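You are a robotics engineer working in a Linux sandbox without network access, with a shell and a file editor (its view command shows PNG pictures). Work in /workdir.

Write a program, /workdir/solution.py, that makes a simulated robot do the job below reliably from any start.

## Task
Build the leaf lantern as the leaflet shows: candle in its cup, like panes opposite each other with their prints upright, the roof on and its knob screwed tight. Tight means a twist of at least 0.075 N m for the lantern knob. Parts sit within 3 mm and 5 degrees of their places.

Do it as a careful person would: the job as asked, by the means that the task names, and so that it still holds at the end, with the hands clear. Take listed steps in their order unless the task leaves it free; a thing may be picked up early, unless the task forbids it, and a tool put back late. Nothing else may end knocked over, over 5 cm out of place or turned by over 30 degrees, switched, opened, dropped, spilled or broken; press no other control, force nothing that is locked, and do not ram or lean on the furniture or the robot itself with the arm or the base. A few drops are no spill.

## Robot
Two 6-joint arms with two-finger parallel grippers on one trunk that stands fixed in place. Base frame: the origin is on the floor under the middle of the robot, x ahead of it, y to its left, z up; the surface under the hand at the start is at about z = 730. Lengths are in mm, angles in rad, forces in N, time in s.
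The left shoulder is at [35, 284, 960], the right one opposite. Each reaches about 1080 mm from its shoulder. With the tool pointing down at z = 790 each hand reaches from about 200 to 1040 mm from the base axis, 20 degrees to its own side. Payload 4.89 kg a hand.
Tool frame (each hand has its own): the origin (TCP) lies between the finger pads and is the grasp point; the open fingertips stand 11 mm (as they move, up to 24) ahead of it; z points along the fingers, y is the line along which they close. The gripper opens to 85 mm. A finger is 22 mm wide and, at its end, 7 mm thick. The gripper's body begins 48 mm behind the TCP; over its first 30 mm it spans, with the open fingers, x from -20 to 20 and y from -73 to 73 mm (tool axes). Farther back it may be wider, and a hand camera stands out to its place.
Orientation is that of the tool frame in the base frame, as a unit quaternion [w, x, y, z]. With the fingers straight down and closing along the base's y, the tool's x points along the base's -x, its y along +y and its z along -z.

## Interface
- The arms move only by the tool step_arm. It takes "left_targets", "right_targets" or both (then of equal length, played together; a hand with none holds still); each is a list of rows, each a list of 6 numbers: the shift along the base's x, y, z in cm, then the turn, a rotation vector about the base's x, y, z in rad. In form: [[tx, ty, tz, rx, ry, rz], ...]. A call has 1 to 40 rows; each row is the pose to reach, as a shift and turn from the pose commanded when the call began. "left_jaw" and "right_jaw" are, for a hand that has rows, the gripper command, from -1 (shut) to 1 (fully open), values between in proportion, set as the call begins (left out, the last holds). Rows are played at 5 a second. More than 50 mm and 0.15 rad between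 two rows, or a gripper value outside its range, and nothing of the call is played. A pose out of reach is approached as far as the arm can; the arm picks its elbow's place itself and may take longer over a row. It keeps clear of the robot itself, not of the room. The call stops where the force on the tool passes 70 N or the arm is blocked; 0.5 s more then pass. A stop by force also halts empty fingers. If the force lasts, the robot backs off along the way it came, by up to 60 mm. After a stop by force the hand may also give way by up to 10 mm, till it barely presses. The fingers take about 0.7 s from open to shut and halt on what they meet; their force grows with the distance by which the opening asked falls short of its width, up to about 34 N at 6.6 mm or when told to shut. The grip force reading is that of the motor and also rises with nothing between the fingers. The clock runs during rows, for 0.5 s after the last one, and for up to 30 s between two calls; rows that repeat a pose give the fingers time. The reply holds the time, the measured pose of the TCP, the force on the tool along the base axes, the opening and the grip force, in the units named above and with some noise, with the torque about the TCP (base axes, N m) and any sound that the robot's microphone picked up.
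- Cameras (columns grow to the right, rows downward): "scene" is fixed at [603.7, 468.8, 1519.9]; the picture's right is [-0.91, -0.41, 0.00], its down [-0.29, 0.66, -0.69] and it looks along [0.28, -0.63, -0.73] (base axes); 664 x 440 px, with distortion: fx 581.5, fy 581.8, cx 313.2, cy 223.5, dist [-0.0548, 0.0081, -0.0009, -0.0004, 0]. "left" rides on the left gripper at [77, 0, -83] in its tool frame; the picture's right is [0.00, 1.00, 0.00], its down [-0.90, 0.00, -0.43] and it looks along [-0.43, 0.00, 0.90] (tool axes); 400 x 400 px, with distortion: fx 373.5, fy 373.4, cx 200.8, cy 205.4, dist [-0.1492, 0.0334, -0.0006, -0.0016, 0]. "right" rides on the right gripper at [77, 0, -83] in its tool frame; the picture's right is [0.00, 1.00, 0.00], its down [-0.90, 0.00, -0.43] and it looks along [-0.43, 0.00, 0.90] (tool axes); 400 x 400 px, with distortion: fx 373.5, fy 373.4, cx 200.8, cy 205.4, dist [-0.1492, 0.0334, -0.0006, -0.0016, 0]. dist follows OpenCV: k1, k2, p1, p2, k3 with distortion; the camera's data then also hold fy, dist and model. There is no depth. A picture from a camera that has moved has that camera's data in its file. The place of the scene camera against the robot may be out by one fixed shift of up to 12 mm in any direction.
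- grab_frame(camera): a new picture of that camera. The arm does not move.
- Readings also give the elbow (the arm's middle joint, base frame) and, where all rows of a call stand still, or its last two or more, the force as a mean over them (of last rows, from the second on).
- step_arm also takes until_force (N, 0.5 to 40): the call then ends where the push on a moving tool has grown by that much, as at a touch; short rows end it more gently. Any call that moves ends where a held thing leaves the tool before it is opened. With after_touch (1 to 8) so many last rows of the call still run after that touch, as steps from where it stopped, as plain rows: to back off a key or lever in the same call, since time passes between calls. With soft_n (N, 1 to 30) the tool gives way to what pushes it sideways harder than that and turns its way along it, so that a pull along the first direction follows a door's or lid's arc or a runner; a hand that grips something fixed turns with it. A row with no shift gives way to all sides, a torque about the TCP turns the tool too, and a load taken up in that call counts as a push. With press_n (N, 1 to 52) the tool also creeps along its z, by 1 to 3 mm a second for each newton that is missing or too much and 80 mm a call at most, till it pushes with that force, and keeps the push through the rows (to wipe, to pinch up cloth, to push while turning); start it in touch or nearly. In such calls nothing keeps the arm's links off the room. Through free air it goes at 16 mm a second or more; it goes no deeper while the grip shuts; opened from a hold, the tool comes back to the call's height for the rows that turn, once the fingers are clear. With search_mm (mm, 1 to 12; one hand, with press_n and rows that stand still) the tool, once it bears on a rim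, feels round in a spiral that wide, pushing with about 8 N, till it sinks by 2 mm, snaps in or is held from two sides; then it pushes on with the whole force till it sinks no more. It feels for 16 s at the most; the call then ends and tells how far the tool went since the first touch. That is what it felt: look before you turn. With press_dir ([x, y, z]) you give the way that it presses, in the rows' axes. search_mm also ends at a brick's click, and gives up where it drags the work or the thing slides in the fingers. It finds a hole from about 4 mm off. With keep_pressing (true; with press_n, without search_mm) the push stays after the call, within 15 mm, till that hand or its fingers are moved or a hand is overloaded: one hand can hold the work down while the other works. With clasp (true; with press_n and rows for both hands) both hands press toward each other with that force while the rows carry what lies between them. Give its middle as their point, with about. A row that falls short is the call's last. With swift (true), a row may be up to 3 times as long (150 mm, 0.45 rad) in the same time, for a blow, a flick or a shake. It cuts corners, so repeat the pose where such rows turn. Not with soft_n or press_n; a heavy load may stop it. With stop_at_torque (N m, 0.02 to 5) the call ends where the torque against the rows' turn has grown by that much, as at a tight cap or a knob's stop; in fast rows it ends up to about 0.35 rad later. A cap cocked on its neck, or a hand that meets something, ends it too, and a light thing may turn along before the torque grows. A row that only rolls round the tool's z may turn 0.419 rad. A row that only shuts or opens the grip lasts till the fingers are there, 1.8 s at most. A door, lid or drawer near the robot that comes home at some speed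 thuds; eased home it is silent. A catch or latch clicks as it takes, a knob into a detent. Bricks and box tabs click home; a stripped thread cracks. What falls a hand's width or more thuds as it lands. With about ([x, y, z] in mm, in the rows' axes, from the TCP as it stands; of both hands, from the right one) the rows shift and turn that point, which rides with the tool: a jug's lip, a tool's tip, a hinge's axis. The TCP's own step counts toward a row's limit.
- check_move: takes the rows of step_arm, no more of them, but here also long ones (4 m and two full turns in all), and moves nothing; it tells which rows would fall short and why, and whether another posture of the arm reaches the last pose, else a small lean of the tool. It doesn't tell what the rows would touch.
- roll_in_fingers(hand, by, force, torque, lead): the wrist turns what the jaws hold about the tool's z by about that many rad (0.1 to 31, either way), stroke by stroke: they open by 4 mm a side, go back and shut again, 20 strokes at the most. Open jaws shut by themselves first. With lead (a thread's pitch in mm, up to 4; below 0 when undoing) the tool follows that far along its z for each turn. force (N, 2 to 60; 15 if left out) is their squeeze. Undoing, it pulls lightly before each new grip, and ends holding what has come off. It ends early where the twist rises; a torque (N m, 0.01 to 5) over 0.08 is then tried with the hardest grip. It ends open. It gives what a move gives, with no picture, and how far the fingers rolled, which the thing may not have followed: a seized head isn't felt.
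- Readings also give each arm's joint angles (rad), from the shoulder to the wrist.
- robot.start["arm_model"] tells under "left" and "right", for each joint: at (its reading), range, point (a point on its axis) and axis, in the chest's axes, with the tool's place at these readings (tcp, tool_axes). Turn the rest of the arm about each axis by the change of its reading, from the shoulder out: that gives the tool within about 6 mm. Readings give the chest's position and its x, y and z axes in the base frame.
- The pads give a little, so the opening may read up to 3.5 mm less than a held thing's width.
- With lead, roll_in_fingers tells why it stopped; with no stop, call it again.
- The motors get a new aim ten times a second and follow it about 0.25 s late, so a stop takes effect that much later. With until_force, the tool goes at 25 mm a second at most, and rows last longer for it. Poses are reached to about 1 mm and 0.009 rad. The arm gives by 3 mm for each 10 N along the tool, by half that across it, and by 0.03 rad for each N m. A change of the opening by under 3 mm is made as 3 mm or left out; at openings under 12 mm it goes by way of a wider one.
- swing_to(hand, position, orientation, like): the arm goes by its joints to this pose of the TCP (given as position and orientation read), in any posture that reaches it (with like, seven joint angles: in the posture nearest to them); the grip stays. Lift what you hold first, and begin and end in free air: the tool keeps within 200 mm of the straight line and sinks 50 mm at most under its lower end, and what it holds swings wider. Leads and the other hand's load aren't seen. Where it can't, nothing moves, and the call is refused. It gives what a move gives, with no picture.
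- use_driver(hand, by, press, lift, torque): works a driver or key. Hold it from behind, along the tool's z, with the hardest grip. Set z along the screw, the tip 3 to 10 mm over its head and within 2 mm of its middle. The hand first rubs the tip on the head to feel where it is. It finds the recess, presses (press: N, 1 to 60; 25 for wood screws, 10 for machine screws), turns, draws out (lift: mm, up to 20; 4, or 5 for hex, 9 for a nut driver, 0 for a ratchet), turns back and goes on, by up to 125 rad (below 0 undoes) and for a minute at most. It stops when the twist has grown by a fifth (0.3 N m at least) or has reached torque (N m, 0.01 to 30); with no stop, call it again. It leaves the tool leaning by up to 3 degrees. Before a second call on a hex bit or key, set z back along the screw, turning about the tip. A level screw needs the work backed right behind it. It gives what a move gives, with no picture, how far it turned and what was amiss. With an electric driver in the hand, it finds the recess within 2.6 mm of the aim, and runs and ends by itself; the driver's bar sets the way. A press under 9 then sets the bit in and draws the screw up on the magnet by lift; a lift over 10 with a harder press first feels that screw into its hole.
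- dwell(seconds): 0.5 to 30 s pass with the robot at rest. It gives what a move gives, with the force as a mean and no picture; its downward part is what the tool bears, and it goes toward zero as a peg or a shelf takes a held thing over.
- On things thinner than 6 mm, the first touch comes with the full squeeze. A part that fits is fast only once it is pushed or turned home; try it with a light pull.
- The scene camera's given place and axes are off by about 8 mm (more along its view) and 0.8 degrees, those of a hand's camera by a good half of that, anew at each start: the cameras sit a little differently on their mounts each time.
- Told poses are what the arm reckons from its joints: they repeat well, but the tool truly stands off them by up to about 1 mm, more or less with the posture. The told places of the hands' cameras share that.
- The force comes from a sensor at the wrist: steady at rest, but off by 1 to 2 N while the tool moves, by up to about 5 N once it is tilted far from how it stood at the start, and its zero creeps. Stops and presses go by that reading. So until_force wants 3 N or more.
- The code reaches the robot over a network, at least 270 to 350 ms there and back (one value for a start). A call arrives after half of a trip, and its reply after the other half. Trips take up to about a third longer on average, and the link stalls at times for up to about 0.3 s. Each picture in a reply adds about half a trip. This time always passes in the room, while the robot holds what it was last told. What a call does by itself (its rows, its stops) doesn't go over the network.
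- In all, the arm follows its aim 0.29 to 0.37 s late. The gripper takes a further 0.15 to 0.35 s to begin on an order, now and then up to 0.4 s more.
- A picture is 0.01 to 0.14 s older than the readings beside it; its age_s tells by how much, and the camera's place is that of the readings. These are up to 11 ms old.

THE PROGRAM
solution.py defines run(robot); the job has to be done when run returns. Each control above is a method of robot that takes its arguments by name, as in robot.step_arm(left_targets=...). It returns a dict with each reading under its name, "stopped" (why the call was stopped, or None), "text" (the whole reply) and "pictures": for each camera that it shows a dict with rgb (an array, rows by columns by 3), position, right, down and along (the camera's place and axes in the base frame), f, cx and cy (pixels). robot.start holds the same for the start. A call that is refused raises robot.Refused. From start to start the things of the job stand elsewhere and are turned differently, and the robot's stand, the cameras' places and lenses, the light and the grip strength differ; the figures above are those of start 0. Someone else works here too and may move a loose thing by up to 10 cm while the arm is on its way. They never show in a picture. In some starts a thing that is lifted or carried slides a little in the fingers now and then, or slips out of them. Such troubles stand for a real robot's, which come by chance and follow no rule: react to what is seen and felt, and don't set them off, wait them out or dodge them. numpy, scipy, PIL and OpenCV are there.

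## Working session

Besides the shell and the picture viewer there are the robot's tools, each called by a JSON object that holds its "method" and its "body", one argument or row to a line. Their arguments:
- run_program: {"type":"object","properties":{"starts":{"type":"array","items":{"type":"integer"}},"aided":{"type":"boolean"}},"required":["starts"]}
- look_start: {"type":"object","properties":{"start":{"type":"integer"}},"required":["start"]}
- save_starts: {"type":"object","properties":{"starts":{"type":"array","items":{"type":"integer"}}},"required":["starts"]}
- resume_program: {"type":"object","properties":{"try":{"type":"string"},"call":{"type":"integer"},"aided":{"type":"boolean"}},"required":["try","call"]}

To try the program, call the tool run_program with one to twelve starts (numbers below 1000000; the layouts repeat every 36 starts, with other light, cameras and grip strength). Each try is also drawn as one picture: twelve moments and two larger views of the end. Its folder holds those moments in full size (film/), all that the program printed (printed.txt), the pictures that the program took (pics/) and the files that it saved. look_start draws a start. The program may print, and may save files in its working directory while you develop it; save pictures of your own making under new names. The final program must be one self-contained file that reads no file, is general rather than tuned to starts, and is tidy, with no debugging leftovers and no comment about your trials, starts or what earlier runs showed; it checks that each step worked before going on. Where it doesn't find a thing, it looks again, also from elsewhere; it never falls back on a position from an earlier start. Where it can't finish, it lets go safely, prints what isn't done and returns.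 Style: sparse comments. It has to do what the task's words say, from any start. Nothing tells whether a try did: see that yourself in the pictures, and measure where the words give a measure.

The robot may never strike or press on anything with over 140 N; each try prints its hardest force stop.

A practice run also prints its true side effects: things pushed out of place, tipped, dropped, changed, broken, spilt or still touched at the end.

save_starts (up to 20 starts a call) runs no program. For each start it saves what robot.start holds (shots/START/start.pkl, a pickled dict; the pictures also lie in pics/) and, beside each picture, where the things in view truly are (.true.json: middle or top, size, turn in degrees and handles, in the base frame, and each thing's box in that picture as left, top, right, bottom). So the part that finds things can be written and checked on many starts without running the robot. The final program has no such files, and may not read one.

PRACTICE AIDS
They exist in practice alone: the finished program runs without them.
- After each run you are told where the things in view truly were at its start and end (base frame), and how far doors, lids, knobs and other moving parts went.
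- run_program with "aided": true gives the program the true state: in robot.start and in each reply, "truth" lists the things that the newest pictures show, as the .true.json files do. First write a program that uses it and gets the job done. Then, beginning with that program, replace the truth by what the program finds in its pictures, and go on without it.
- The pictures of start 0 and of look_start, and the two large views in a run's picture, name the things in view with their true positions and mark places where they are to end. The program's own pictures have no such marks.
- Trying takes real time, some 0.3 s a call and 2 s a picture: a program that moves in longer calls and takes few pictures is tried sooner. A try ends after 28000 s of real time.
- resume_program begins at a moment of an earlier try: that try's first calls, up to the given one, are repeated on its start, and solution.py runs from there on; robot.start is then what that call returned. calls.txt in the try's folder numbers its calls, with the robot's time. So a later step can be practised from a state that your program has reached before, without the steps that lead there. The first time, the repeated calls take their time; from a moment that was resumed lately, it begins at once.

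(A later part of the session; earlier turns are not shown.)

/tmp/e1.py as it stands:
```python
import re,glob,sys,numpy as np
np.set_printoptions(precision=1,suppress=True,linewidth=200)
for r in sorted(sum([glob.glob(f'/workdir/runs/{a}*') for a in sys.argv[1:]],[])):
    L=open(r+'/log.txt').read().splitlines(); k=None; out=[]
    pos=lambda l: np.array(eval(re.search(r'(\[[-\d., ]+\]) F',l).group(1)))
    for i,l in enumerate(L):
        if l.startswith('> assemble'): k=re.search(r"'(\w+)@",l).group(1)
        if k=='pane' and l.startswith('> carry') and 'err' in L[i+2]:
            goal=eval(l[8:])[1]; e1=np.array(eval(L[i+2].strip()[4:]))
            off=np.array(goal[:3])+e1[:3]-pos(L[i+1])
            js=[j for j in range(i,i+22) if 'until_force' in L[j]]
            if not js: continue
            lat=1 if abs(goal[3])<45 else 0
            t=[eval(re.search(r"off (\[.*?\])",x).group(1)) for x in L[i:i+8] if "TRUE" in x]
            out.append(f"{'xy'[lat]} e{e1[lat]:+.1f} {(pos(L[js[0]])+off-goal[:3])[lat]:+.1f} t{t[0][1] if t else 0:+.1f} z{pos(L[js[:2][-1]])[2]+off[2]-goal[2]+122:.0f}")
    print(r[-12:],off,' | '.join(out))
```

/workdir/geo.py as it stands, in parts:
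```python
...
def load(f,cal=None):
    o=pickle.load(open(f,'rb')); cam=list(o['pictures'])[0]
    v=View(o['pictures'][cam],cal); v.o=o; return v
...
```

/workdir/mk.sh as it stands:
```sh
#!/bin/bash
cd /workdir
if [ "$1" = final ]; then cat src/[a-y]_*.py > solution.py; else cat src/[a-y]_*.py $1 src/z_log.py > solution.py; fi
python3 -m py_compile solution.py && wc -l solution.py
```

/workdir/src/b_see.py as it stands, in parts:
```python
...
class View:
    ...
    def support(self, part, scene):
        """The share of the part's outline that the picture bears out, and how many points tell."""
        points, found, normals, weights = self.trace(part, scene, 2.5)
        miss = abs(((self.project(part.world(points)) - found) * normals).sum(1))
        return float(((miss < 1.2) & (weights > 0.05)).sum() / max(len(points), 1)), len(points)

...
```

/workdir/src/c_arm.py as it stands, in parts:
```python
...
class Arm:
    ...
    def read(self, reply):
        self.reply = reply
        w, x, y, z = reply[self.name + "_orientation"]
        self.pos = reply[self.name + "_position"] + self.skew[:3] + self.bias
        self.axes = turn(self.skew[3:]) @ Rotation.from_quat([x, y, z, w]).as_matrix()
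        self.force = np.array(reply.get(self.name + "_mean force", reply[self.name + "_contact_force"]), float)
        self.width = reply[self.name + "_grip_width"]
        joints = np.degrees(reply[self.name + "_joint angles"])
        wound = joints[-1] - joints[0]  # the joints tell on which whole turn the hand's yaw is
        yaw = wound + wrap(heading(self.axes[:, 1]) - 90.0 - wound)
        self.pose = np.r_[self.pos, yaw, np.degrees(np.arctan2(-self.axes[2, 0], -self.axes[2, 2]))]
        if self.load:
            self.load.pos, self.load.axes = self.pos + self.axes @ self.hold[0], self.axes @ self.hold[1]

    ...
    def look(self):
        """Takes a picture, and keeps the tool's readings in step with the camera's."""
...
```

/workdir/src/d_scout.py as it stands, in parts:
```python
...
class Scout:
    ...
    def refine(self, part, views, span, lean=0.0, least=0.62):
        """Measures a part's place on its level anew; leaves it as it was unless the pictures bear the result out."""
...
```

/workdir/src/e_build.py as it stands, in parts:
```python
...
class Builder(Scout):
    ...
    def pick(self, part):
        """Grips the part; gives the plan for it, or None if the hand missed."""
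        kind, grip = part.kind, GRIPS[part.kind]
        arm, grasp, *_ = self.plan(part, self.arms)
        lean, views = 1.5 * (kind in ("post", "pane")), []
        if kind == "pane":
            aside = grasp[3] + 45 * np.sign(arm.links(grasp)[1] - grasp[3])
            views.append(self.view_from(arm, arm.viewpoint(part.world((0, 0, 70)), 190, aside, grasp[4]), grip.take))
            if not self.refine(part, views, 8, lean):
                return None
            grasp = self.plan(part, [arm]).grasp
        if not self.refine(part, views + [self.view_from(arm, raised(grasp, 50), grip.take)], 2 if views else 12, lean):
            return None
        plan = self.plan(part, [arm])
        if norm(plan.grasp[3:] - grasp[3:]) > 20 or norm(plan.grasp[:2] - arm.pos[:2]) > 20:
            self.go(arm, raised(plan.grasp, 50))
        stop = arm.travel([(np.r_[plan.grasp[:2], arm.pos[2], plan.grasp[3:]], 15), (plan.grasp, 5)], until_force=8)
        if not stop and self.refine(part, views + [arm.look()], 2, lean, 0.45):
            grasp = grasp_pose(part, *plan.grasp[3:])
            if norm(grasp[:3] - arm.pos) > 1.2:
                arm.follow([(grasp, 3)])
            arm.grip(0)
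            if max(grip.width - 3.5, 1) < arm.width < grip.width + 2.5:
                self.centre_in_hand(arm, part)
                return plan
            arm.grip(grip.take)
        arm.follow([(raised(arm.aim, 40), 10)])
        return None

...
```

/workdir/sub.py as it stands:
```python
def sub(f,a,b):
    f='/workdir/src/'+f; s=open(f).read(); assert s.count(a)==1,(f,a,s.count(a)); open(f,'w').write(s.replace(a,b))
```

{"method": "run_program", "body": {
  "starts": [36,37,38,39,40,41,42,43]
}}

```text
start 36: the program ran to its end; ended at 47 s after 20 calls; force stops 0; side effects: none; picture: runs/026_start36/film.png
truly, at the start (base frame, mm): lantern cup middle [877.0, 3.0, 751.0], turned -90.0 degrees; battery candle middle [877.0, -75.0, 772.0], turned -90.0 degrees; grooved post middle [752.0, -210.0, 796.0], turned -90.0 degrees; grooved post middle [752.0, -270.0, 796.0], turned -90.0 degrees; grooved post middle [812.0, -210.0, 796.0], turned -90.0 degrees; grooved post middle [812.0, -270.0, 796.0], turned -90.0 degrees; fern pane middle [738.0, 110.0, 785.0], turned -90.0 degrees; fern pane middle [902.0, 110.0, 785.0], turned -90.0 degrees; berry pane middle [790.0, 110.0, 785.0], turned -90.0 degrees; berry pane middle [846.0, 110.0, 785.0], turned -90.0 degrees; lantern roof middle [852.0, -390.0, 772.0], turned -90.0 degrees; lantern knob middle [877.0, -143.0, 755.0], turned -90.0 degrees; slate lantern base middle [742.0, -75.0, 757.0], turned -90.0 degrees
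truly, at the end (base frame, mm): lantern cup middle [877.0, 3.0, 751.0], turned -90.0 degrees; battery candle middle [877.0, -75.0, 772.0], turned -90.0 degrees; grooved post middle [752.0, -210.0, 796.0], turned -90.0 degrees; grooved post middle [752.0, -270.0, 796.0], turned -90.0 degrees; grooved post middle [812.0, -210.0, 796.0], turned -90.0 degrees; fern pane middle [738.0, 110.0, 785.0], turned -90.0 degrees; fern pane middle [902.0, 110.0, 785.0], turned -90.0 degrees; berry pane middle [790.0, 110.0, 785.0], turned -90.0 degrees; berry pane middle [846.0, 110.0, 785.0], turned -90.0 degrees; lantern roof middle [852.0, -390.0, 772.0], turned -90.0 degrees; lantern knob middle [877.0, -143.0, 755.0], turned -90.0 degrees; slate lantern base middle [742.0, -75.0, 757.0], turned -90.0 degrees; lantern board middle [812.0, -75.0, 744.0], turned -90.0 degrees; lantern leaflet middle [1093.0, -61.0, 863.0], turned -90.0 degrees
Stopped: the right hand was held up on its way. Not done: 1 roof(s) not placed, 1 cup(s) not placed, 1 candle(s) not placed, 1 knob(s) not placed, 4 post(s) not placed, 4 pane(s) not placed, knob not tight.

start 37: the program ran to its end; ended at 31 s after 14 calls; force stops 0; side effects: none; picture: runs/026_start37/film.png
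truly, at the start (base frame, mm): lantern cup middle [877.0, 3.0, 751.0], turned -90.0 degrees; battery candle middle [877.0, -75.0, 772.0], turned -90.0 degrees; grooved post middle [752.0, -210.0, 796.0], turned -90.0 degrees; grooved post middle [752.0, -270.0, 796.0], turned -90.0 degrees; grooved post middle [812.0, -210.0, 796.0], turned -90.0 degrees; grooved post middle [812.0, -270.0, 796.0], turned -90.0 degrees; fern pane middle [738.0, 110.0, 785.0], turned -90.0 degrees; fern pane middle [902.0, 110.0, 785.0], turned -90.0 degrees; berry pane middle [790.0, 110.0, 785.0], turned -90.0 degrees; berry pane middle [846.0, 110.0, 785.0], turned -90.0 degrees; lantern roof middle [852.0, -390.0, 772.0], turned -90.0 degrees; lantern knob middle [877.0, -143.0, 755.0], turned -90.0 degrees; slate lantern base middle [742.0, -75.0, 757.0], turned -90.0 degrees; lantern board middle [812.0, -75.0, 744.0], turned -90.0 degrees
truly, at the end (base frame, mm): lantern cup middle [877.0, 3.0, 751.0], turned -90.0 degrees; battery candle middle [877.0, -75.0, 772.0], turned -90.0 degrees; grooved post middle [752.0, -210.0, 796.0], turned -90.0 degrees; grooved post middle [752.0, -270.0, 796.0], turned -90.0 degrees; grooved post middle [812.0, -210.0, 796.0], turned -90.0 degrees; grooved post middle [812.0, -270.0, 796.0], turned -90.0 degrees; fern pane middle [738.0, 110.0, 785.0], turned -90.0 degrees; fern pane middle [902.0, 110.0, 785.0], turned -90.0 degrees; berry pane middle [790.0, 110.0, 785.0], turned -90.0 degrees; berry pane middle [846.0, 110.0, 785.0], turned -90.0 degrees; lantern roof middle [852.0, -390.0, 772.0], turned -90.0 degrees; lantern knob middle [877.0, -143.0, 755.0], turned -90.0 degrees; slate lantern base middle [742.0, -75.0,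 757.0], turned -90.0 degrees; lantern board middle [812.0, -75.0, 744.0], turned -90.0 degrees; bud posy middle [752.0, 608.0, 806.0], turned -90.0 degrees; lantern leaflet middle [1084.0, -62.0, 863.0], turned -90.0 degrees
Stopped: the right hand was held up on its way. Not done: 1 roof(s) not placed, 1 cup(s) not placed, 1 candle(s) not placed, 1 knob(s) not placed, 4 post(s) not placed, 4 pane(s) not placed, knob not tight.

start 38: the program ran to its end; ended at 44 s after 18 calls; force stops 0; side effects: none; picture: runs/026_start38/film.png
truly, at the start (base frame, mm): lantern cup middle [877.0, 153.0, 751.0], turned -90.0 degrees; battery candle middle [877.0, 75.0, 772.0], turned -90.0 degrees; grooved post middle [752.0, -60.0, 796.0], turned -90.0 degrees; grooved post middle [752.0, -120.0, 796.0], turned -90.0 degrees; grooved post middle [812.0, -60.0, 796.0], turned -90.0 degrees; grooved post middle [812.0, -120.0, 796.0], turned -90.0 degrees; fern pane middle [738.0, 260.0, 785.0], turned -90.0 degrees; fern pane middle [902.0, 260.0, 785.0], turned -90.0 degrees; berry pane middle [790.0, 260.0, 785.0], turned -90.0 degrees; berry pane middle [846.0, 260.0, 785.0], turned -90.0 degrees; lantern roof middle [852.0, -240.0, 772.0], turned -90.0 degrees; lantern knob middle [877.0, 7.0, 755.0], turned -90.0 degrees; slate lantern base middle [742.0, 75.0, 757.0], turned -90.0 degrees
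truly, at the end (base frame, mm): lantern cup middle [877.0, 153.0, 751.0], turned -90.0 degrees; battery candle middle [877.0, 75.0, 772.0], turned -90.0 degrees; grooved post middle [752.0, -60.0, 796.0], turned -90.0 degrees; grooved post middle [812.0, -60.0, 796.0], turned -90.0 degrees; fern pane middle [738.0, 260.0, 785.0], turned -90.0 degrees; fern pane middle [902.0, 260.0, 785.0], turned -90.0 degrees; berry pane middle [790.0, 260.0, 785.0], turned -90.0 degrees; berry pane middle [846.0, 260.0, 785.0], turned -90.0 degrees; lantern knob middle [877.0, 7.0, 755.0], turned -90.0 degrees; slate lantern base middle [742.0, 75.0, 757.0], turned -90.0 degrees; lantern board middle [812.0, 75.0, 744.0], turned -90.0 degrees; lantern leaflet middle [1093.0, 89.0, 863.0], turned -90.0 degrees
Stopped: the right hand was held up on its way. Not done: 1 roof(s) not placed, 1 cup(s) not placed, 1 candle(s) not placed, 1 knob(s) not placed, 4 post(s) not placed, 4 pane(s) not placed, knob not tight.

start 39: the program ran to its end; ended at 42 s after 18 calls; force stops 0; side effects: none; picture: runs/026_start39/film.png
truly, at the start (base frame, mm): lantern cup middle [877.0, 103.0, 751.0], turned -90.0 degrees; battery candle middle [877.0, 25.0, 772.0], turned -90.0 degrees; grooved post middle [752.0, -110.0, 796.0], turned -90.0 degrees; grooved post middle [752.0, -170.0, 796.0], turned -90.0 degrees; grooved post middle [812.0, -110.0, 796.0], turned -90.0 degrees; grooved post middle [812.0, -170.0, 796.0], turned -90.0 degrees; fern pane middle [738.0, 210.0, 785.0], turned -90.0 degrees; fern pane middle [902.0, 210.0, 785.0], turned -90.0 degrees; berry pane middle [790.0, 210.0, 785.0], turned -90.0 degrees; berry pane middle [846.0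, 210.0, 785.0], turned -90.0 degrees; lantern roof middle [852.0, -290.0, 772.0], turned -90.0 degrees; lantern knob middle [877.0, -43.0, 755.0], turned -90.0 degrees; slate lantern base middle [742.0, 25.0, 757.0], turned -90.0 degrees; lantern board middle [812.0, 25.0, 744.0], turned -90.0 degrees
truly, at the end (base frame, mm): lantern cup middle [877.0, 103.0, 751.0], turned -90.0 degrees; battery candle middle [877.0, 25.0, 772.0], turned -90.0 degrees; grooved post middle [752.0, -110.0, 796.0], turned -90.0 degrees; grooved post middle [752.0, -170.0, 796.0], turned -90.0 degrees; fern pane middle [738.0, 210.0, 785.0], turned -90.0 degrees; fern pane middle [902.0, 210.0, 785.0], turned -90.0 degrees; berry pane middle [790.0, 210.0, 785.0], turned -90.0 degrees; berry pane middle [846.0, 210.0, 785.0], turned -90.0 degrees; lantern roof middle [852.0, -290.0, 772.0], turned -90.0 degrees; lantern knob middle [877.0, -43.0, 755.0], turned -90.0 degrees; slate lantern base middle [742.0, 25.0, 757.0], turned -90.0 degrees; lantern board middle [812.0, 25.0, 744.0], turned -90.0 degrees; lantern leaflet middle [1093.0, 39.0, 863.0], turned -90.0 degrees
Stopped: the right hand was held up on its way. Not done: 1 roof(s) not placed, 1 cup(s) not placed, 1 candle(s) not placed, 1 knob(s) not placed, 4 post(s) not placed, 4 pane(s) not placed, knob not tight.

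start 40: the program ran to its end; ended at 31 s after 14 calls; force stops 0; side effects: none; picture: runs/026_start40/film.png
truly, at the start (base frame, mm): lantern cup middle [877.0, 53.0, 751.0], turned -90.0 degrees; battery candle middle [877.0, -25.0, 772.0], turned -90.0 degrees; grooved post middle [752.0, -160.0, 796.0], turned -90.0 degrees; grooved post middle [752.0, -220.0, 796.0], turned -90.0 degrees; grooved post middle [812.0, -160.0, 796.0], turned -90.0 degrees; grooved post middle [812.0, -220.0, 796.0], turned -90.0 degrees; fern pane middle [738.0, 160.0, 785.0], turned -90.0 degrees; fern pane middle [902.0, 160.0, 785.0], turned -90.0 degrees; berry pane middle [790.0, 160.0, 785.0], turned -90.0 degrees; berry pane middle [846.0, 160.0, 785.0], turned -90.0 degrees; lantern roof middle [852.0, -340.0, 772.0], turned -90.0 degrees; lantern knob middle [877.0, -93.0, 755.0], turned -90.0 degrees; slate lantern base middle [742.0, -25.0, 757.0], turned -90.0 degrees; lantern board middle [812.0, -25.0, 744.0], turned -90.0 degrees
truly, at the end (base frame, mm): lantern cup middle [877.0, 53.0, 751.0], turned -90.0 degrees; battery candle middle [877.0, -25.0, 772.0], turned -90.0 degrees; grooved post middle [752.0, -160.0, 796.0], turned -90.0 degrees; grooved post middle [752.0, -220.0, 796.0], turned -90.0 degrees; grooved post middle [812.0, -160.0, 796.0], turned -90.0 degrees; grooved post middle [812.0, -220.0, 796.0], turned -90.0 degrees; fern pane middle [738.0, 160.0, 785.0], turned -90.0 degrees; fern pane middle [902.0, 160.0, 785.0], turned -90.0 degrees; berry pane middle [790.0, 160.0, 785.0], turned -90.0 degrees; berry pane middle [846.0, 160.0, 785.0], turned -90.0 degrees; lantern roof middle [852.0, -340.0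, 772.0], turned -90.0 degrees; lantern knob middle [877.0, -93.0, 755.0], turned -90.0 degrees; slate lantern base middle [742.0, -25.0, 757.0], turned -90.0 degrees; lantern board middle [812.0, -25.0, 744.0], turned -90.0 degrees; lantern leaflet middle [1093.0, -11.0, 863.0], turned -90.0 degrees; bud posy middle [752.0, 658.0, 806.0], turned -90.0 degrees
Stopped: the right hand was held up on its way. Not done: 1 roof(s) not placed, 1 cup(s) not placed, 1 candle(s) not placed, 1 knob(s) not placed, 4 post(s) not placed, 4 pane(s) not placed, knob not tight.

start 41: the program ran to its end; ended at 43 s after 18 calls; force stops 0; side effects: none; picture: runs/026_start41/film.png
truly, at the start (base frame, mm): lantern cup middle [877.0, 103.0, 751.0], turned -90.0 degrees; battery candle middle [877.0, 25.0, 772.0], turned -90.0 degrees; grooved post middle [752.0, -110.0, 796.0], turned -90.0 degrees; grooved post middle [752.0, -170.0, 796.0], turned -90.0 degrees; grooved post middle [812.0, -110.0, 796.0], turned -90.0 degrees; grooved post middle [812.0, -170.0, 796.0], turned -90.0 degrees; fern pane middle [738.0, 210.0, 785.0], turned -90.0 degrees; fern pane middle [902.0, 210.0, 785.0], turned -90.0 degrees; berry pane middle [790.0, 210.0, 785.0], turned -90.0 degrees; berry pane middle [846.0, 210.0, 785.0], turned -90.0 degrees; lantern roof middle [852.0, -290.0, 772.0], turned -90.0 degrees; lantern knob middle [877.0, -43.0, 755.0], turned -90.0 degrees; slate lantern base middle [742.0, 25.0, 757.0], turned -90.0 degrees; lantern board middle [812.0, 25.0, 744.0], turned -90.0 degrees
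truly, at the end (base frame, mm): lantern cup middle [877.0, 103.0, 751.0], turned -90.0 degrees; battery candle middle [877.0, 25.0, 772.0], turned -90.0 degrees; grooved post middle [752.0, -110.0, 796.0], turned -90.0 degrees; grooved post middle [752.0, -170.0, 796.0], turned -90.0 degrees; grooved post middle [812.0, -110.0, 796.0], turned -90.0 degrees; grooved post middle [812.0, -170.0, 796.0], turned -90.0 degrees; fern pane middle [738.0, 210.0, 785.0], turned -90.0 degrees; fern pane middle [902.0, 210.0, 785.0], turned -90.0 degrees; berry pane middle [790.0, 210.0, 785.0], turned -90.0 degrees; berry pane middle [846.0, 210.0, 785.0], turned -90.0 degrees; lantern roof middle [852.0, -290.0, 772.0], turned -90.0 degrees; lantern knob middle [877.0, -43.0, 755.0], turned -90.0 degrees; slate lantern base middle [742.0, 25.0, 757.0], turned -90.0 degrees; lantern board middle [812.0, 25.0, 744.0], turned -90.0 degrees; lantern leaflet middle [1093.0, 39.0, 863.0], turned -90.0 degrees
Stopped: the right hand was held up on its way. Not done: 1 roof(s) not placed, 1 cup(s) not placed, 1 candle(s) not placed, 1 knob(s) not placed, 4 post(s) not placed, 4 pane(s) not placed, knob not tight.

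start 42: the program ran to its end; ended at 44 s after 18 calls; force stops 0; side effects: none; picture: runs/026_start42/film.png
truly, at the start (base frame, mm): lantern cup middle [877.0, 103.0, 751.0], turned -90.0 degrees; battery candle middle [877.0, 25.0, 772.0], turned -90.0 degrees; grooved post middle [752.0, -110.0, 796.0], turned -90.0 degrees; grooved post middle [752.0, -170.0, 796.0], turned -90.0 degrees; grooved post middle [812.0, -110.0, 796.0], turned -90.0 degrees; grooved post middle [812.0, -170.0, 796.0], turned -90.0 degrees; fern pane middle [738.0, 210.0, 785.0], turned -90.0 degrees; fern pane middle [902.0, 210.0, 785.0], turned -90.0 degrees; berry pane middle [790.0, 210.0, 785.0], turned -90.0 degrees; berry pane middle [846.0, 210.0, 785.0], turned -90.0 degrees; lantern roof middle [852.0, -290.0, 772.0], turned -90.0 degrees; lantern knob middle [877.0, -43.0, 755.0], turned -90.0 degrees; slate lantern base middle [742.0, 25.0, 757.0], turned -90.0 degrees; lantern board middle [812.0, 25.0, 744.0], turned -90.0 degrees
truly, at the end (base frame, mm): lantern cup middle [877.0, 103.0, 751.0], turned -90.0 degrees; battery candle middle [877.0, 25.0, 772.0], turned -90.0 degrees; grooved post middle [752.0, -110.0, 796.0], turned -90.0 degrees; fern pane middle [738.0, 210.0, 785.0], turned -90.0 degrees; fern pane middle [902.0, 210.0, 785.0], turned -90.0 degrees; berry pane middle [790.0, 210.0, 785.0], turned -90.0 degrees; berry pane middle [846.0, 210.0, 785.0], turned -90.0 degrees; lantern roof middle [852.0, -290.0, 772.0], turned -90.0 degrees; lantern knob middle [877.0, -43.0, 755.0], turned -90.0 degrees; slate lantern base middle [742.0, 25.0, 757.0], turned -90.0 degrees; lantern board middle [812.0, 25.0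, 744.0], turned -90.0 degrees; lantern leaflet middle [1091.0, 28.0, 863.0], turned -90.0 degrees; bud posy middle [752.0, 708.0, 806.0], turned -90.0 degrees
Stopped: the right hand was held up on its way. Not done: 1 roof(s) not placed, 1 cup(s) not placed, 1 candle(s) not placed, 1 knob(s) not placed, 4 post(s) not placed, 4 pane(s) not placed, knob not tight.

start 43: the program ran to its end; ended at 44 s after 18 calls; force stops 0; side effects: none; picture: runs/026_start43/film.png
truly, at the start (base frame, mm): lantern cup middle [877.0, 103.0, 751.0], turned -90.0 degrees; battery candle middle [877.0, 25.0, 772.0], turned -90.0 degrees; grooved post middle [752.0, -110.0, 796.0], turned -90.0 degrees; grooved post middle [752.0, -170.0, 796.0], turned -90.0 degrees; grooved post middle [812.0, -110.0, 796.0], turned -90.0 degrees; grooved post middle [812.0, -170.0, 796.0], turned -90.0 degrees; fern pane middle [738.0, 210.0, 785.0], turned -90.0 degrees; fern pane middle [902.0, 210.0, 785.0], turned -90.0 degrees; berry pane middle [790.0, 210.0, 785.0], turned -90.0 degrees; berry pane middle [846.0, 210.0, 785.0], turned -90.0 degrees; lantern roof middle [852.0, -290.0, 772.0], turned -90.0 degrees; lantern knob middle [877.0, -43.0, 755.0], turned -90.0 degrees; slate lantern base middle [742.0, 25.0, 757.0], turned -90.0 degrees; lantern board middle [812.0, 25.0, 744.0], turned -90.0 degrees
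truly, at the end (base frame, mm): lantern cup middle [877.0, 103.0, 751.0], turned -90.0 degrees; battery candle middle [877.0, 25.0, 772.0], turned -90.0 degrees; grooved post middle [752.0, -110.0, 796.0], turned -90.0 degrees; grooved post middle [752.0, -170.0, 796.0], turned -90.0 degrees; grooved post middle [812.0, -110.0, 796.0], turned -90.0 degrees; grooved post middle [812.0, -170.0, 796.0], turned -90.0 degrees; fern pane middle [738.0, 210.0, 785.0], turned -90.0 degrees; fern pane middle [902.0, 210.0, 785.0], turned -90.0 degrees; berry pane middle [790.0, 210.0, 785.0], turned -90.0 degrees; berry pane middle [846.0, 210.0, 785.0], turned -90.0 degrees; lantern roof middle [852.0, -290.0, 772.0], turned -90.0 degrees; lantern knob middle [877.0, -43.0, 755.0], turned -90.0 degrees; slate lantern base middle [742.0, 25.0, 757.0], turned -90.0 degrees; lantern board middle [812.0, 25.0, 744.0], turned -90.0 degrees; lantern leaflet middle [1093.0, 39.0, 863.0], turned -90.0 degrees; bud posy middle [752.0, 708.0, 806.0], turned -90.0 degrees
Stopped: the right hand was held up on its way. Not done: 1 roof(s) not placed, 1 cup(s) not placed, 1 candle(s) not placed, 1 knob(s) not placed, 4 post(s) not placed, 4 pane(s) not placed, knob not tight.
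```

```bash
cd /workdir && cut -c1-300 runs/026_start37/log.txt | tail -24; python3 -c "
import pickle,glob
s=pickle.load(open('shots/0/start.pkl','rb'))
print(s['right_joint angles'], s['arm_model']['right']['axis'], s['arm_model']['right']['at'], s['arm_model']['right']['range'])"
```

```text
    err [-0.2, -0.1, -0.4, -0.0, 0.11]
  #2 t6 r n7 {'right_jaw': 1.0} [699.6, -214.8, 1140.9] F [-0.7, 0.1, 0.5] T [0.02, -0.11, -0.01] w 85.2 
    err [-0.4, 0.2, -0.1, -0.11, -0.11]
  #3 pic right
    fit base v [3] share 0.72 pos [739.65, -79.3, 741.0] moved [-0.85, 0.2, -0.0] rot [-0.0, -0.0, -0.31] yaw -0.3 lean [-0.0, 0.0]
< find_base None
> calibrate []
  #4 t9 r n9 {'right_jaw': 1.0} [706.7, -79.8, 995.8] F [-0.2, 0.4, -0.3] T [-0.01, -0.05, 0.01] w 85.2 
    err [-0.07, -0.49, 0.61, -0.08, -0.11]
  #5 pic right
  #6 t14 r n13 {'right_jaw': 1.0} [739.8, -77.5, 905.1] F [-0.5, 0.1, -0.2] T [-0.04, -0.07, 0.0] w 85.2 
    err [0.2, 0.57, -0.58, -0.01, 0.11]
  #7 pic right
  #8 t18 r n17 {'right_jaw': 1.0} [772.4, -67.3, 901.4] F [-0.2, 0.6, -0.2] T [-0.13, 0.02, 0.03] w 85.2 
    err [-0.2, 0.11, 0.07, -0.17, 0.24]
  #9 pic right
  #10 t23 r n16 {'right_jaw': 1.0} [741.6, -81.1, 905.7] F [-0.1, 0.1, -0.3] T [-0.03, -0.01, -0.01] w 85.2 
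    err [0.97, -0.53, 0.05, -359.61, -0.28]
  #11 pic right
  #12 t27 r n22 {'right_jaw': 1.0} [716.6, -88.2, 905.5] F [-0.1, 0.6, 0.0] T [-0.07, -0.01, 0.01] w 85.2 right hand out of reach, approached as far as the arm can: row 13 (row 13: joint 6 at its end (1 is at the shoulder); short by 1.0 mm and 0.052 rad)
  #13 t29 r n28  [715.3, -88.7, 905.5] F [-0.3, 0.5, 0.4] T [-0.07, -0.03, 0.01] w 85.2 right hand out of reach, approached as far as the arm can: row 1 (row 1: joint 6 at its end (1 is at the shoulder); short by 15.0 mm and 0.122 rad)
  #14 t30 l n4  [520.0, 429.7, 1050.7] F [-0.1, -0.2, 0.0] T [0.03, -0.01, 0.0] w 85.2 
    err [0.0, -0.3, 0.7, -0.0, 0.11]
MEM 158 cpu 1
[0.038, 0.29, 0.0, 1.415, 1.703, 1.571, 0.04] [[0.0, 0.0, 1.0], [-0.0388, 0.9992, 0.0], [0.0, 0.0, 0.0], [-0.0388, 0.9992, 0.0], [0.0388, -0.9992, 0.0], [-0.9992, -0.0388, 0.0011], [-0.0011, 0.0006, -1.0]] [0.03892, 0.28938, 0.0, 1.41581, 1.70414, 1.5701, 0.04014] [[-2.96706, 2.96706], [-1.65806, 1.95477], [0.0, 0.0], [0.03491, 2.86234], [-1.15192, 4.76475], [-2.96706, 2.96706], [-3.05433, 3.05433]]
```

```bash
cd /workdir && python3 - <<'E'
from sub import sub
sub('c_arm.py','wound = joints[-1] - joints[0]  #','wound = self.side * (joints[-1] - joints[0])  #')
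E
./mk.sh; grep -n "v \[111\]\|v \[136\]\|v \[161\]" runs/025_start4/log.txt | cut -c1-200; sed -n 1,40p ov.py; python3 ov.py 025_start4 1.5 109 111
```

```text
1406 solution.py
382:    fit candle v [111] share 0.00 pos [793.22, -49.42, 787.29] moved [0.0, 0.0, 0.0] rot [0.0, 0.0, 0.0] yaw -169.0 lean [9.6, -56.5]
483:    fit candle v [136] share 0.10 pos [793.58, -49.03, 786.86] moved [0.31, 0.21, 0.0] rot [0.0, -0.0, -0.0] yaw -169.6 lean [9.9, -56.4]
584:    fit candle v [161] share 0.00 pos [793.28, -49.13, 787.14] moved [0.0, 0.0, 0.0] rot [0.0, 0.0, 0.0] yaw -169.3 lean [9.7, -56.5]
exec(open('/workdir/dev.py').read())
def loadrun(r): return pickle.load(open(f'/workdir/runs/{r}/data.pkl','rb'))
def getview(D,n):
    d=D['views'][n]; v=View.__new__(View); v.rgb=(d['rgb'] if 'rgb' in d else cv2.imdecode(d['jpg'],-1)).astype(np.float32)
    for k in ('told','told_axes','focal','middle','dist','mount'): setattr(v,k,d[k])
    v.size=vec(400,400); v.blinds=[Part('hand',*d['tool'],finger_solids(d['width']))]; v.blinds=[Part('hand',p,a,[Solid(c,keep=nothing) for c in cs]) for p,a,cs in d['blinds']] if 'blinds' in d else v.blinds; v.n=n; v.truth=d['truth']; return v
def fitsof(D,n): return [f for f in D['fits'] if n in f['views'][-1:]]
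def scene_of(f): return [Part(k,p,a) for k,p,a in f['scene']]
if __name__=='__main__':
    D=loadrun(sys.argv[1]); ims=[]
    for a in sys.argv[3:]:
        n=int(a); v=getview(D,n); F=fitsof(D,n); sc=float(sys.argv[2])
        im=draw(v,[Part(f['kind'],*f['after']) for f in F[-1:]],scene_of(F[-1]) if F else [],sc,None,True)
        cv2.putText(im,a,(5,20),0,.7,(255,255,0),2); ims.append(im)
    show(ims,'/workdir/v/a.png',min(len(ims),int(1900/400/sc)))
```

View /workdir/v/a.png

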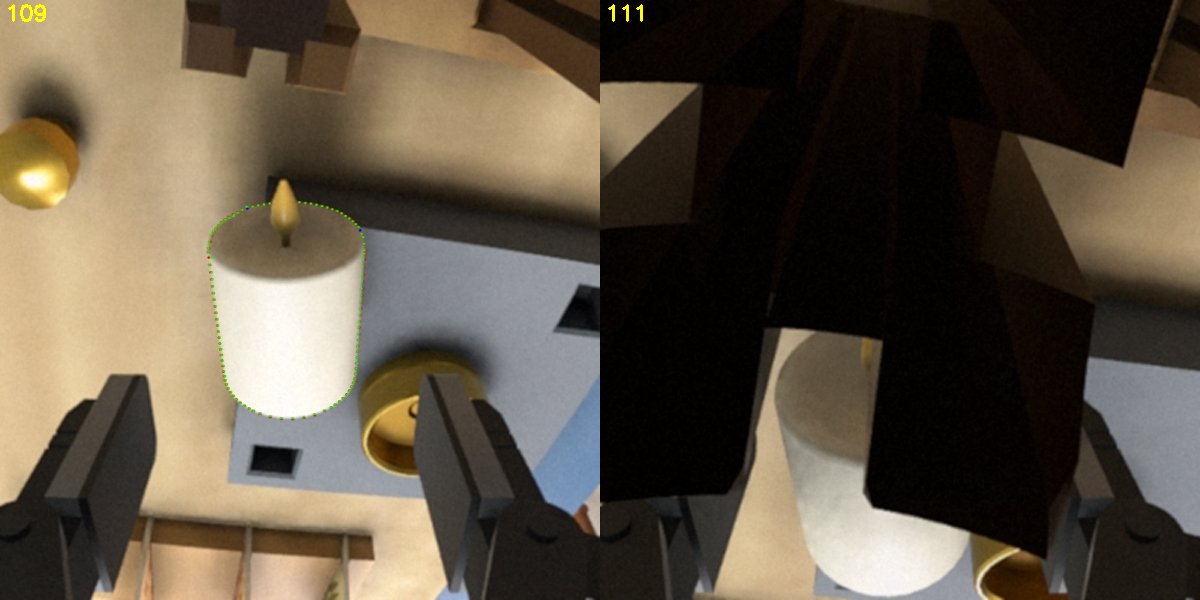

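```bash
cd /workdir && python3 - <<'E'
from sub import sub
sub('e_build.py','''        if not stop and self.refine(part, views + [arm.look()], 2, lean, 0.45):
''','''        views.append(arm.look())
        hidden = views[-1].support(part, self.scene)[1] < 20
        if not stop and (hidden or self.refine(part, views, 2, lean, 0.45)):
''')
E
./mk.sh
```

```text
1408 solution.py
```

{"method": "run_program", "body": {
  "starts": [44,45]
}}

```text
start 44: the program ran to its end; ended at 799 s after 284 calls; force stops 0; side effects: none; picture: runs/027_start44/film.png
truly, at the start (base frame, mm): lantern cup middle [927.0, 103.0, 751.0], turned -90.0 degrees; battery candle middle [927.0, 25.0, 772.0], turned -90.0 degrees; grooved post middle [802.0, -110.0, 796.0], turned -90.0 degrees; grooved post middle [802.0, -170.0, 796.0], turned -90.0 degrees; grooved post middle [862.0, -110.0, 796.0], turned -90.0 degrees; grooved post middle [862.0, -170.0, 796.0], turned -90.0 degrees; fern pane middle [788.0, 210.0, 785.0], turned -90.0 degrees; fern pane middle [952.0, 210.0, 785.0], turned -90.0 degrees; berry pane middle [840.0, 210.0, 785.0], turned -90.0 degrees; berry pane middle [896.0, 210.0, 785.0], turned -90.0 degrees; lantern roof middle [902.0, -290.0, 772.0], turned -90.0 degrees; lantern knob middle [927.0, -43.0, 755.0], turned -90.0 degrees; slate lantern base middle [792.0, 25.0, 757.0], turned -90.0 degrees
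truly, at the end (base frame, mm): grooved post middle [840.0, 73.0, 804.0], turned -91.0 degrees; grooved post middle [840.0, -23.0, 804.0], turned -90.0 degrees; grooved post middle [744.0, 73.0, 804.0], turned -90.0 degrees; grooved post middle [744.0, -23.0, 804.0], turned -91.0 degrees; fern pane middle [744.0, 25.0, 811.0], turned -90.0 degrees; berry pane middle [791.0, -23.0, 811.0], turned 0.0 degrees; berry pane middle [793.0, 73.0, 811.0], turned 0.0 degrees; lantern roof middle [792.0, 25.0, 882.0], turned -91.0 degrees; lantern knob middle [792.0, 25.0, 917.0], turned -88.0 degrees

start 45: the program ran to its end; ended at 719 s after 254 calls; force stops 0; side effects: none; picture: runs/027_start45/film.png
truly, at the start (base frame, mm): lantern cup middle [877.0, 153.0, 751.0], turned -90.0 degrees; battery candle middle [877.0, 75.0, 772.0], turned -90.0 degrees; grooved post middle [752.0, -60.0, 796.0], turned -90.0 degrees; grooved post middle [752.0, -120.0, 796.0], turned -90.0 degrees; grooved post middle [812.0, -60.0, 796.0], turned -90.0 degrees; grooved post middle [812.0, -120.0, 796.0], turned -90.0 degrees; fern pane middle [738.0, 260.0, 785.0], turned -90.0 degrees; fern pane middle [902.0, 260.0, 785.0], turned -90.0 degrees; berry pane middle [790.0, 260.0, 785.0], turned -90.0 degrees; berry pane middle [846.0, 260.0, 785.0], turned -90.0 degrees; lantern roof middle [852.0, -240.0, 772.0], turned -90.0 degrees; lantern knob middle [877.0, 7.0, 755.0], turned -90.0 degrees
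truly, at the end (base frame, mm): grooved post middle [790.0, 27.0, 804.0], turned -90.0 degrees; grooved post middle [790.0, 123.0, 804.0], turned -90.0 degrees; grooved post middle [694.0, 27.0, 804.0], turned -91.0 degrees; grooved post middle [694.0, 123.0, 804.0], turned -90.0 degrees; fern pane middle [694.0, 75.0, 811.0], turned -90.0 degrees; berry pane middle [741.0, 27.0, 811.0], turned 0.0 degrees; berry pane middle [743.0, 123.0, 811.0], turned 0.0 degrees; lantern roof middle [742.0, 75.0, 882.0], turned -91.0 degrees; lantern knob middle [742.0, 75.0, 917.0], turned -90.0 degrees
```

```bash
cd /workdir && ./st.py 027; python3 /tmp/e1.py 027 | tail -12
```

```text
027_start44 steps 12 ['#284', 't799'] 
     8:pane SLIP #159 t349 l n22  [781.6, 185.5, 878.7] stopped in row 9
     8:pane #176 < identify pane@[786.4, 209.8, 740.4]
027_start45 steps 12 ['#254', 't719'] 
     9:pane hold 0.84 5.38 0.83
     11:roof hold 0.83 4.13 0.84
/027_start44 [-0.2  0.3 -1.3] x e-0.6 -0.5 t+0.0 z-0 | x e+0.0 -0.1 t+0.0 z1 | y e-0.0 -0.2 t+0.0 z0 | y e+0.3 +0.3 t+0.0 z-0
/027_start45 [-0.7  0.1 -0.6] x e+0.1 +0.2 t+0.0 z0 | x e-0.5 -0.2 t+0.0 z0 | y e+0.1 -0.3 t+0.0 z6 | y e-0.3 +0.3 t+0.0 z0
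```

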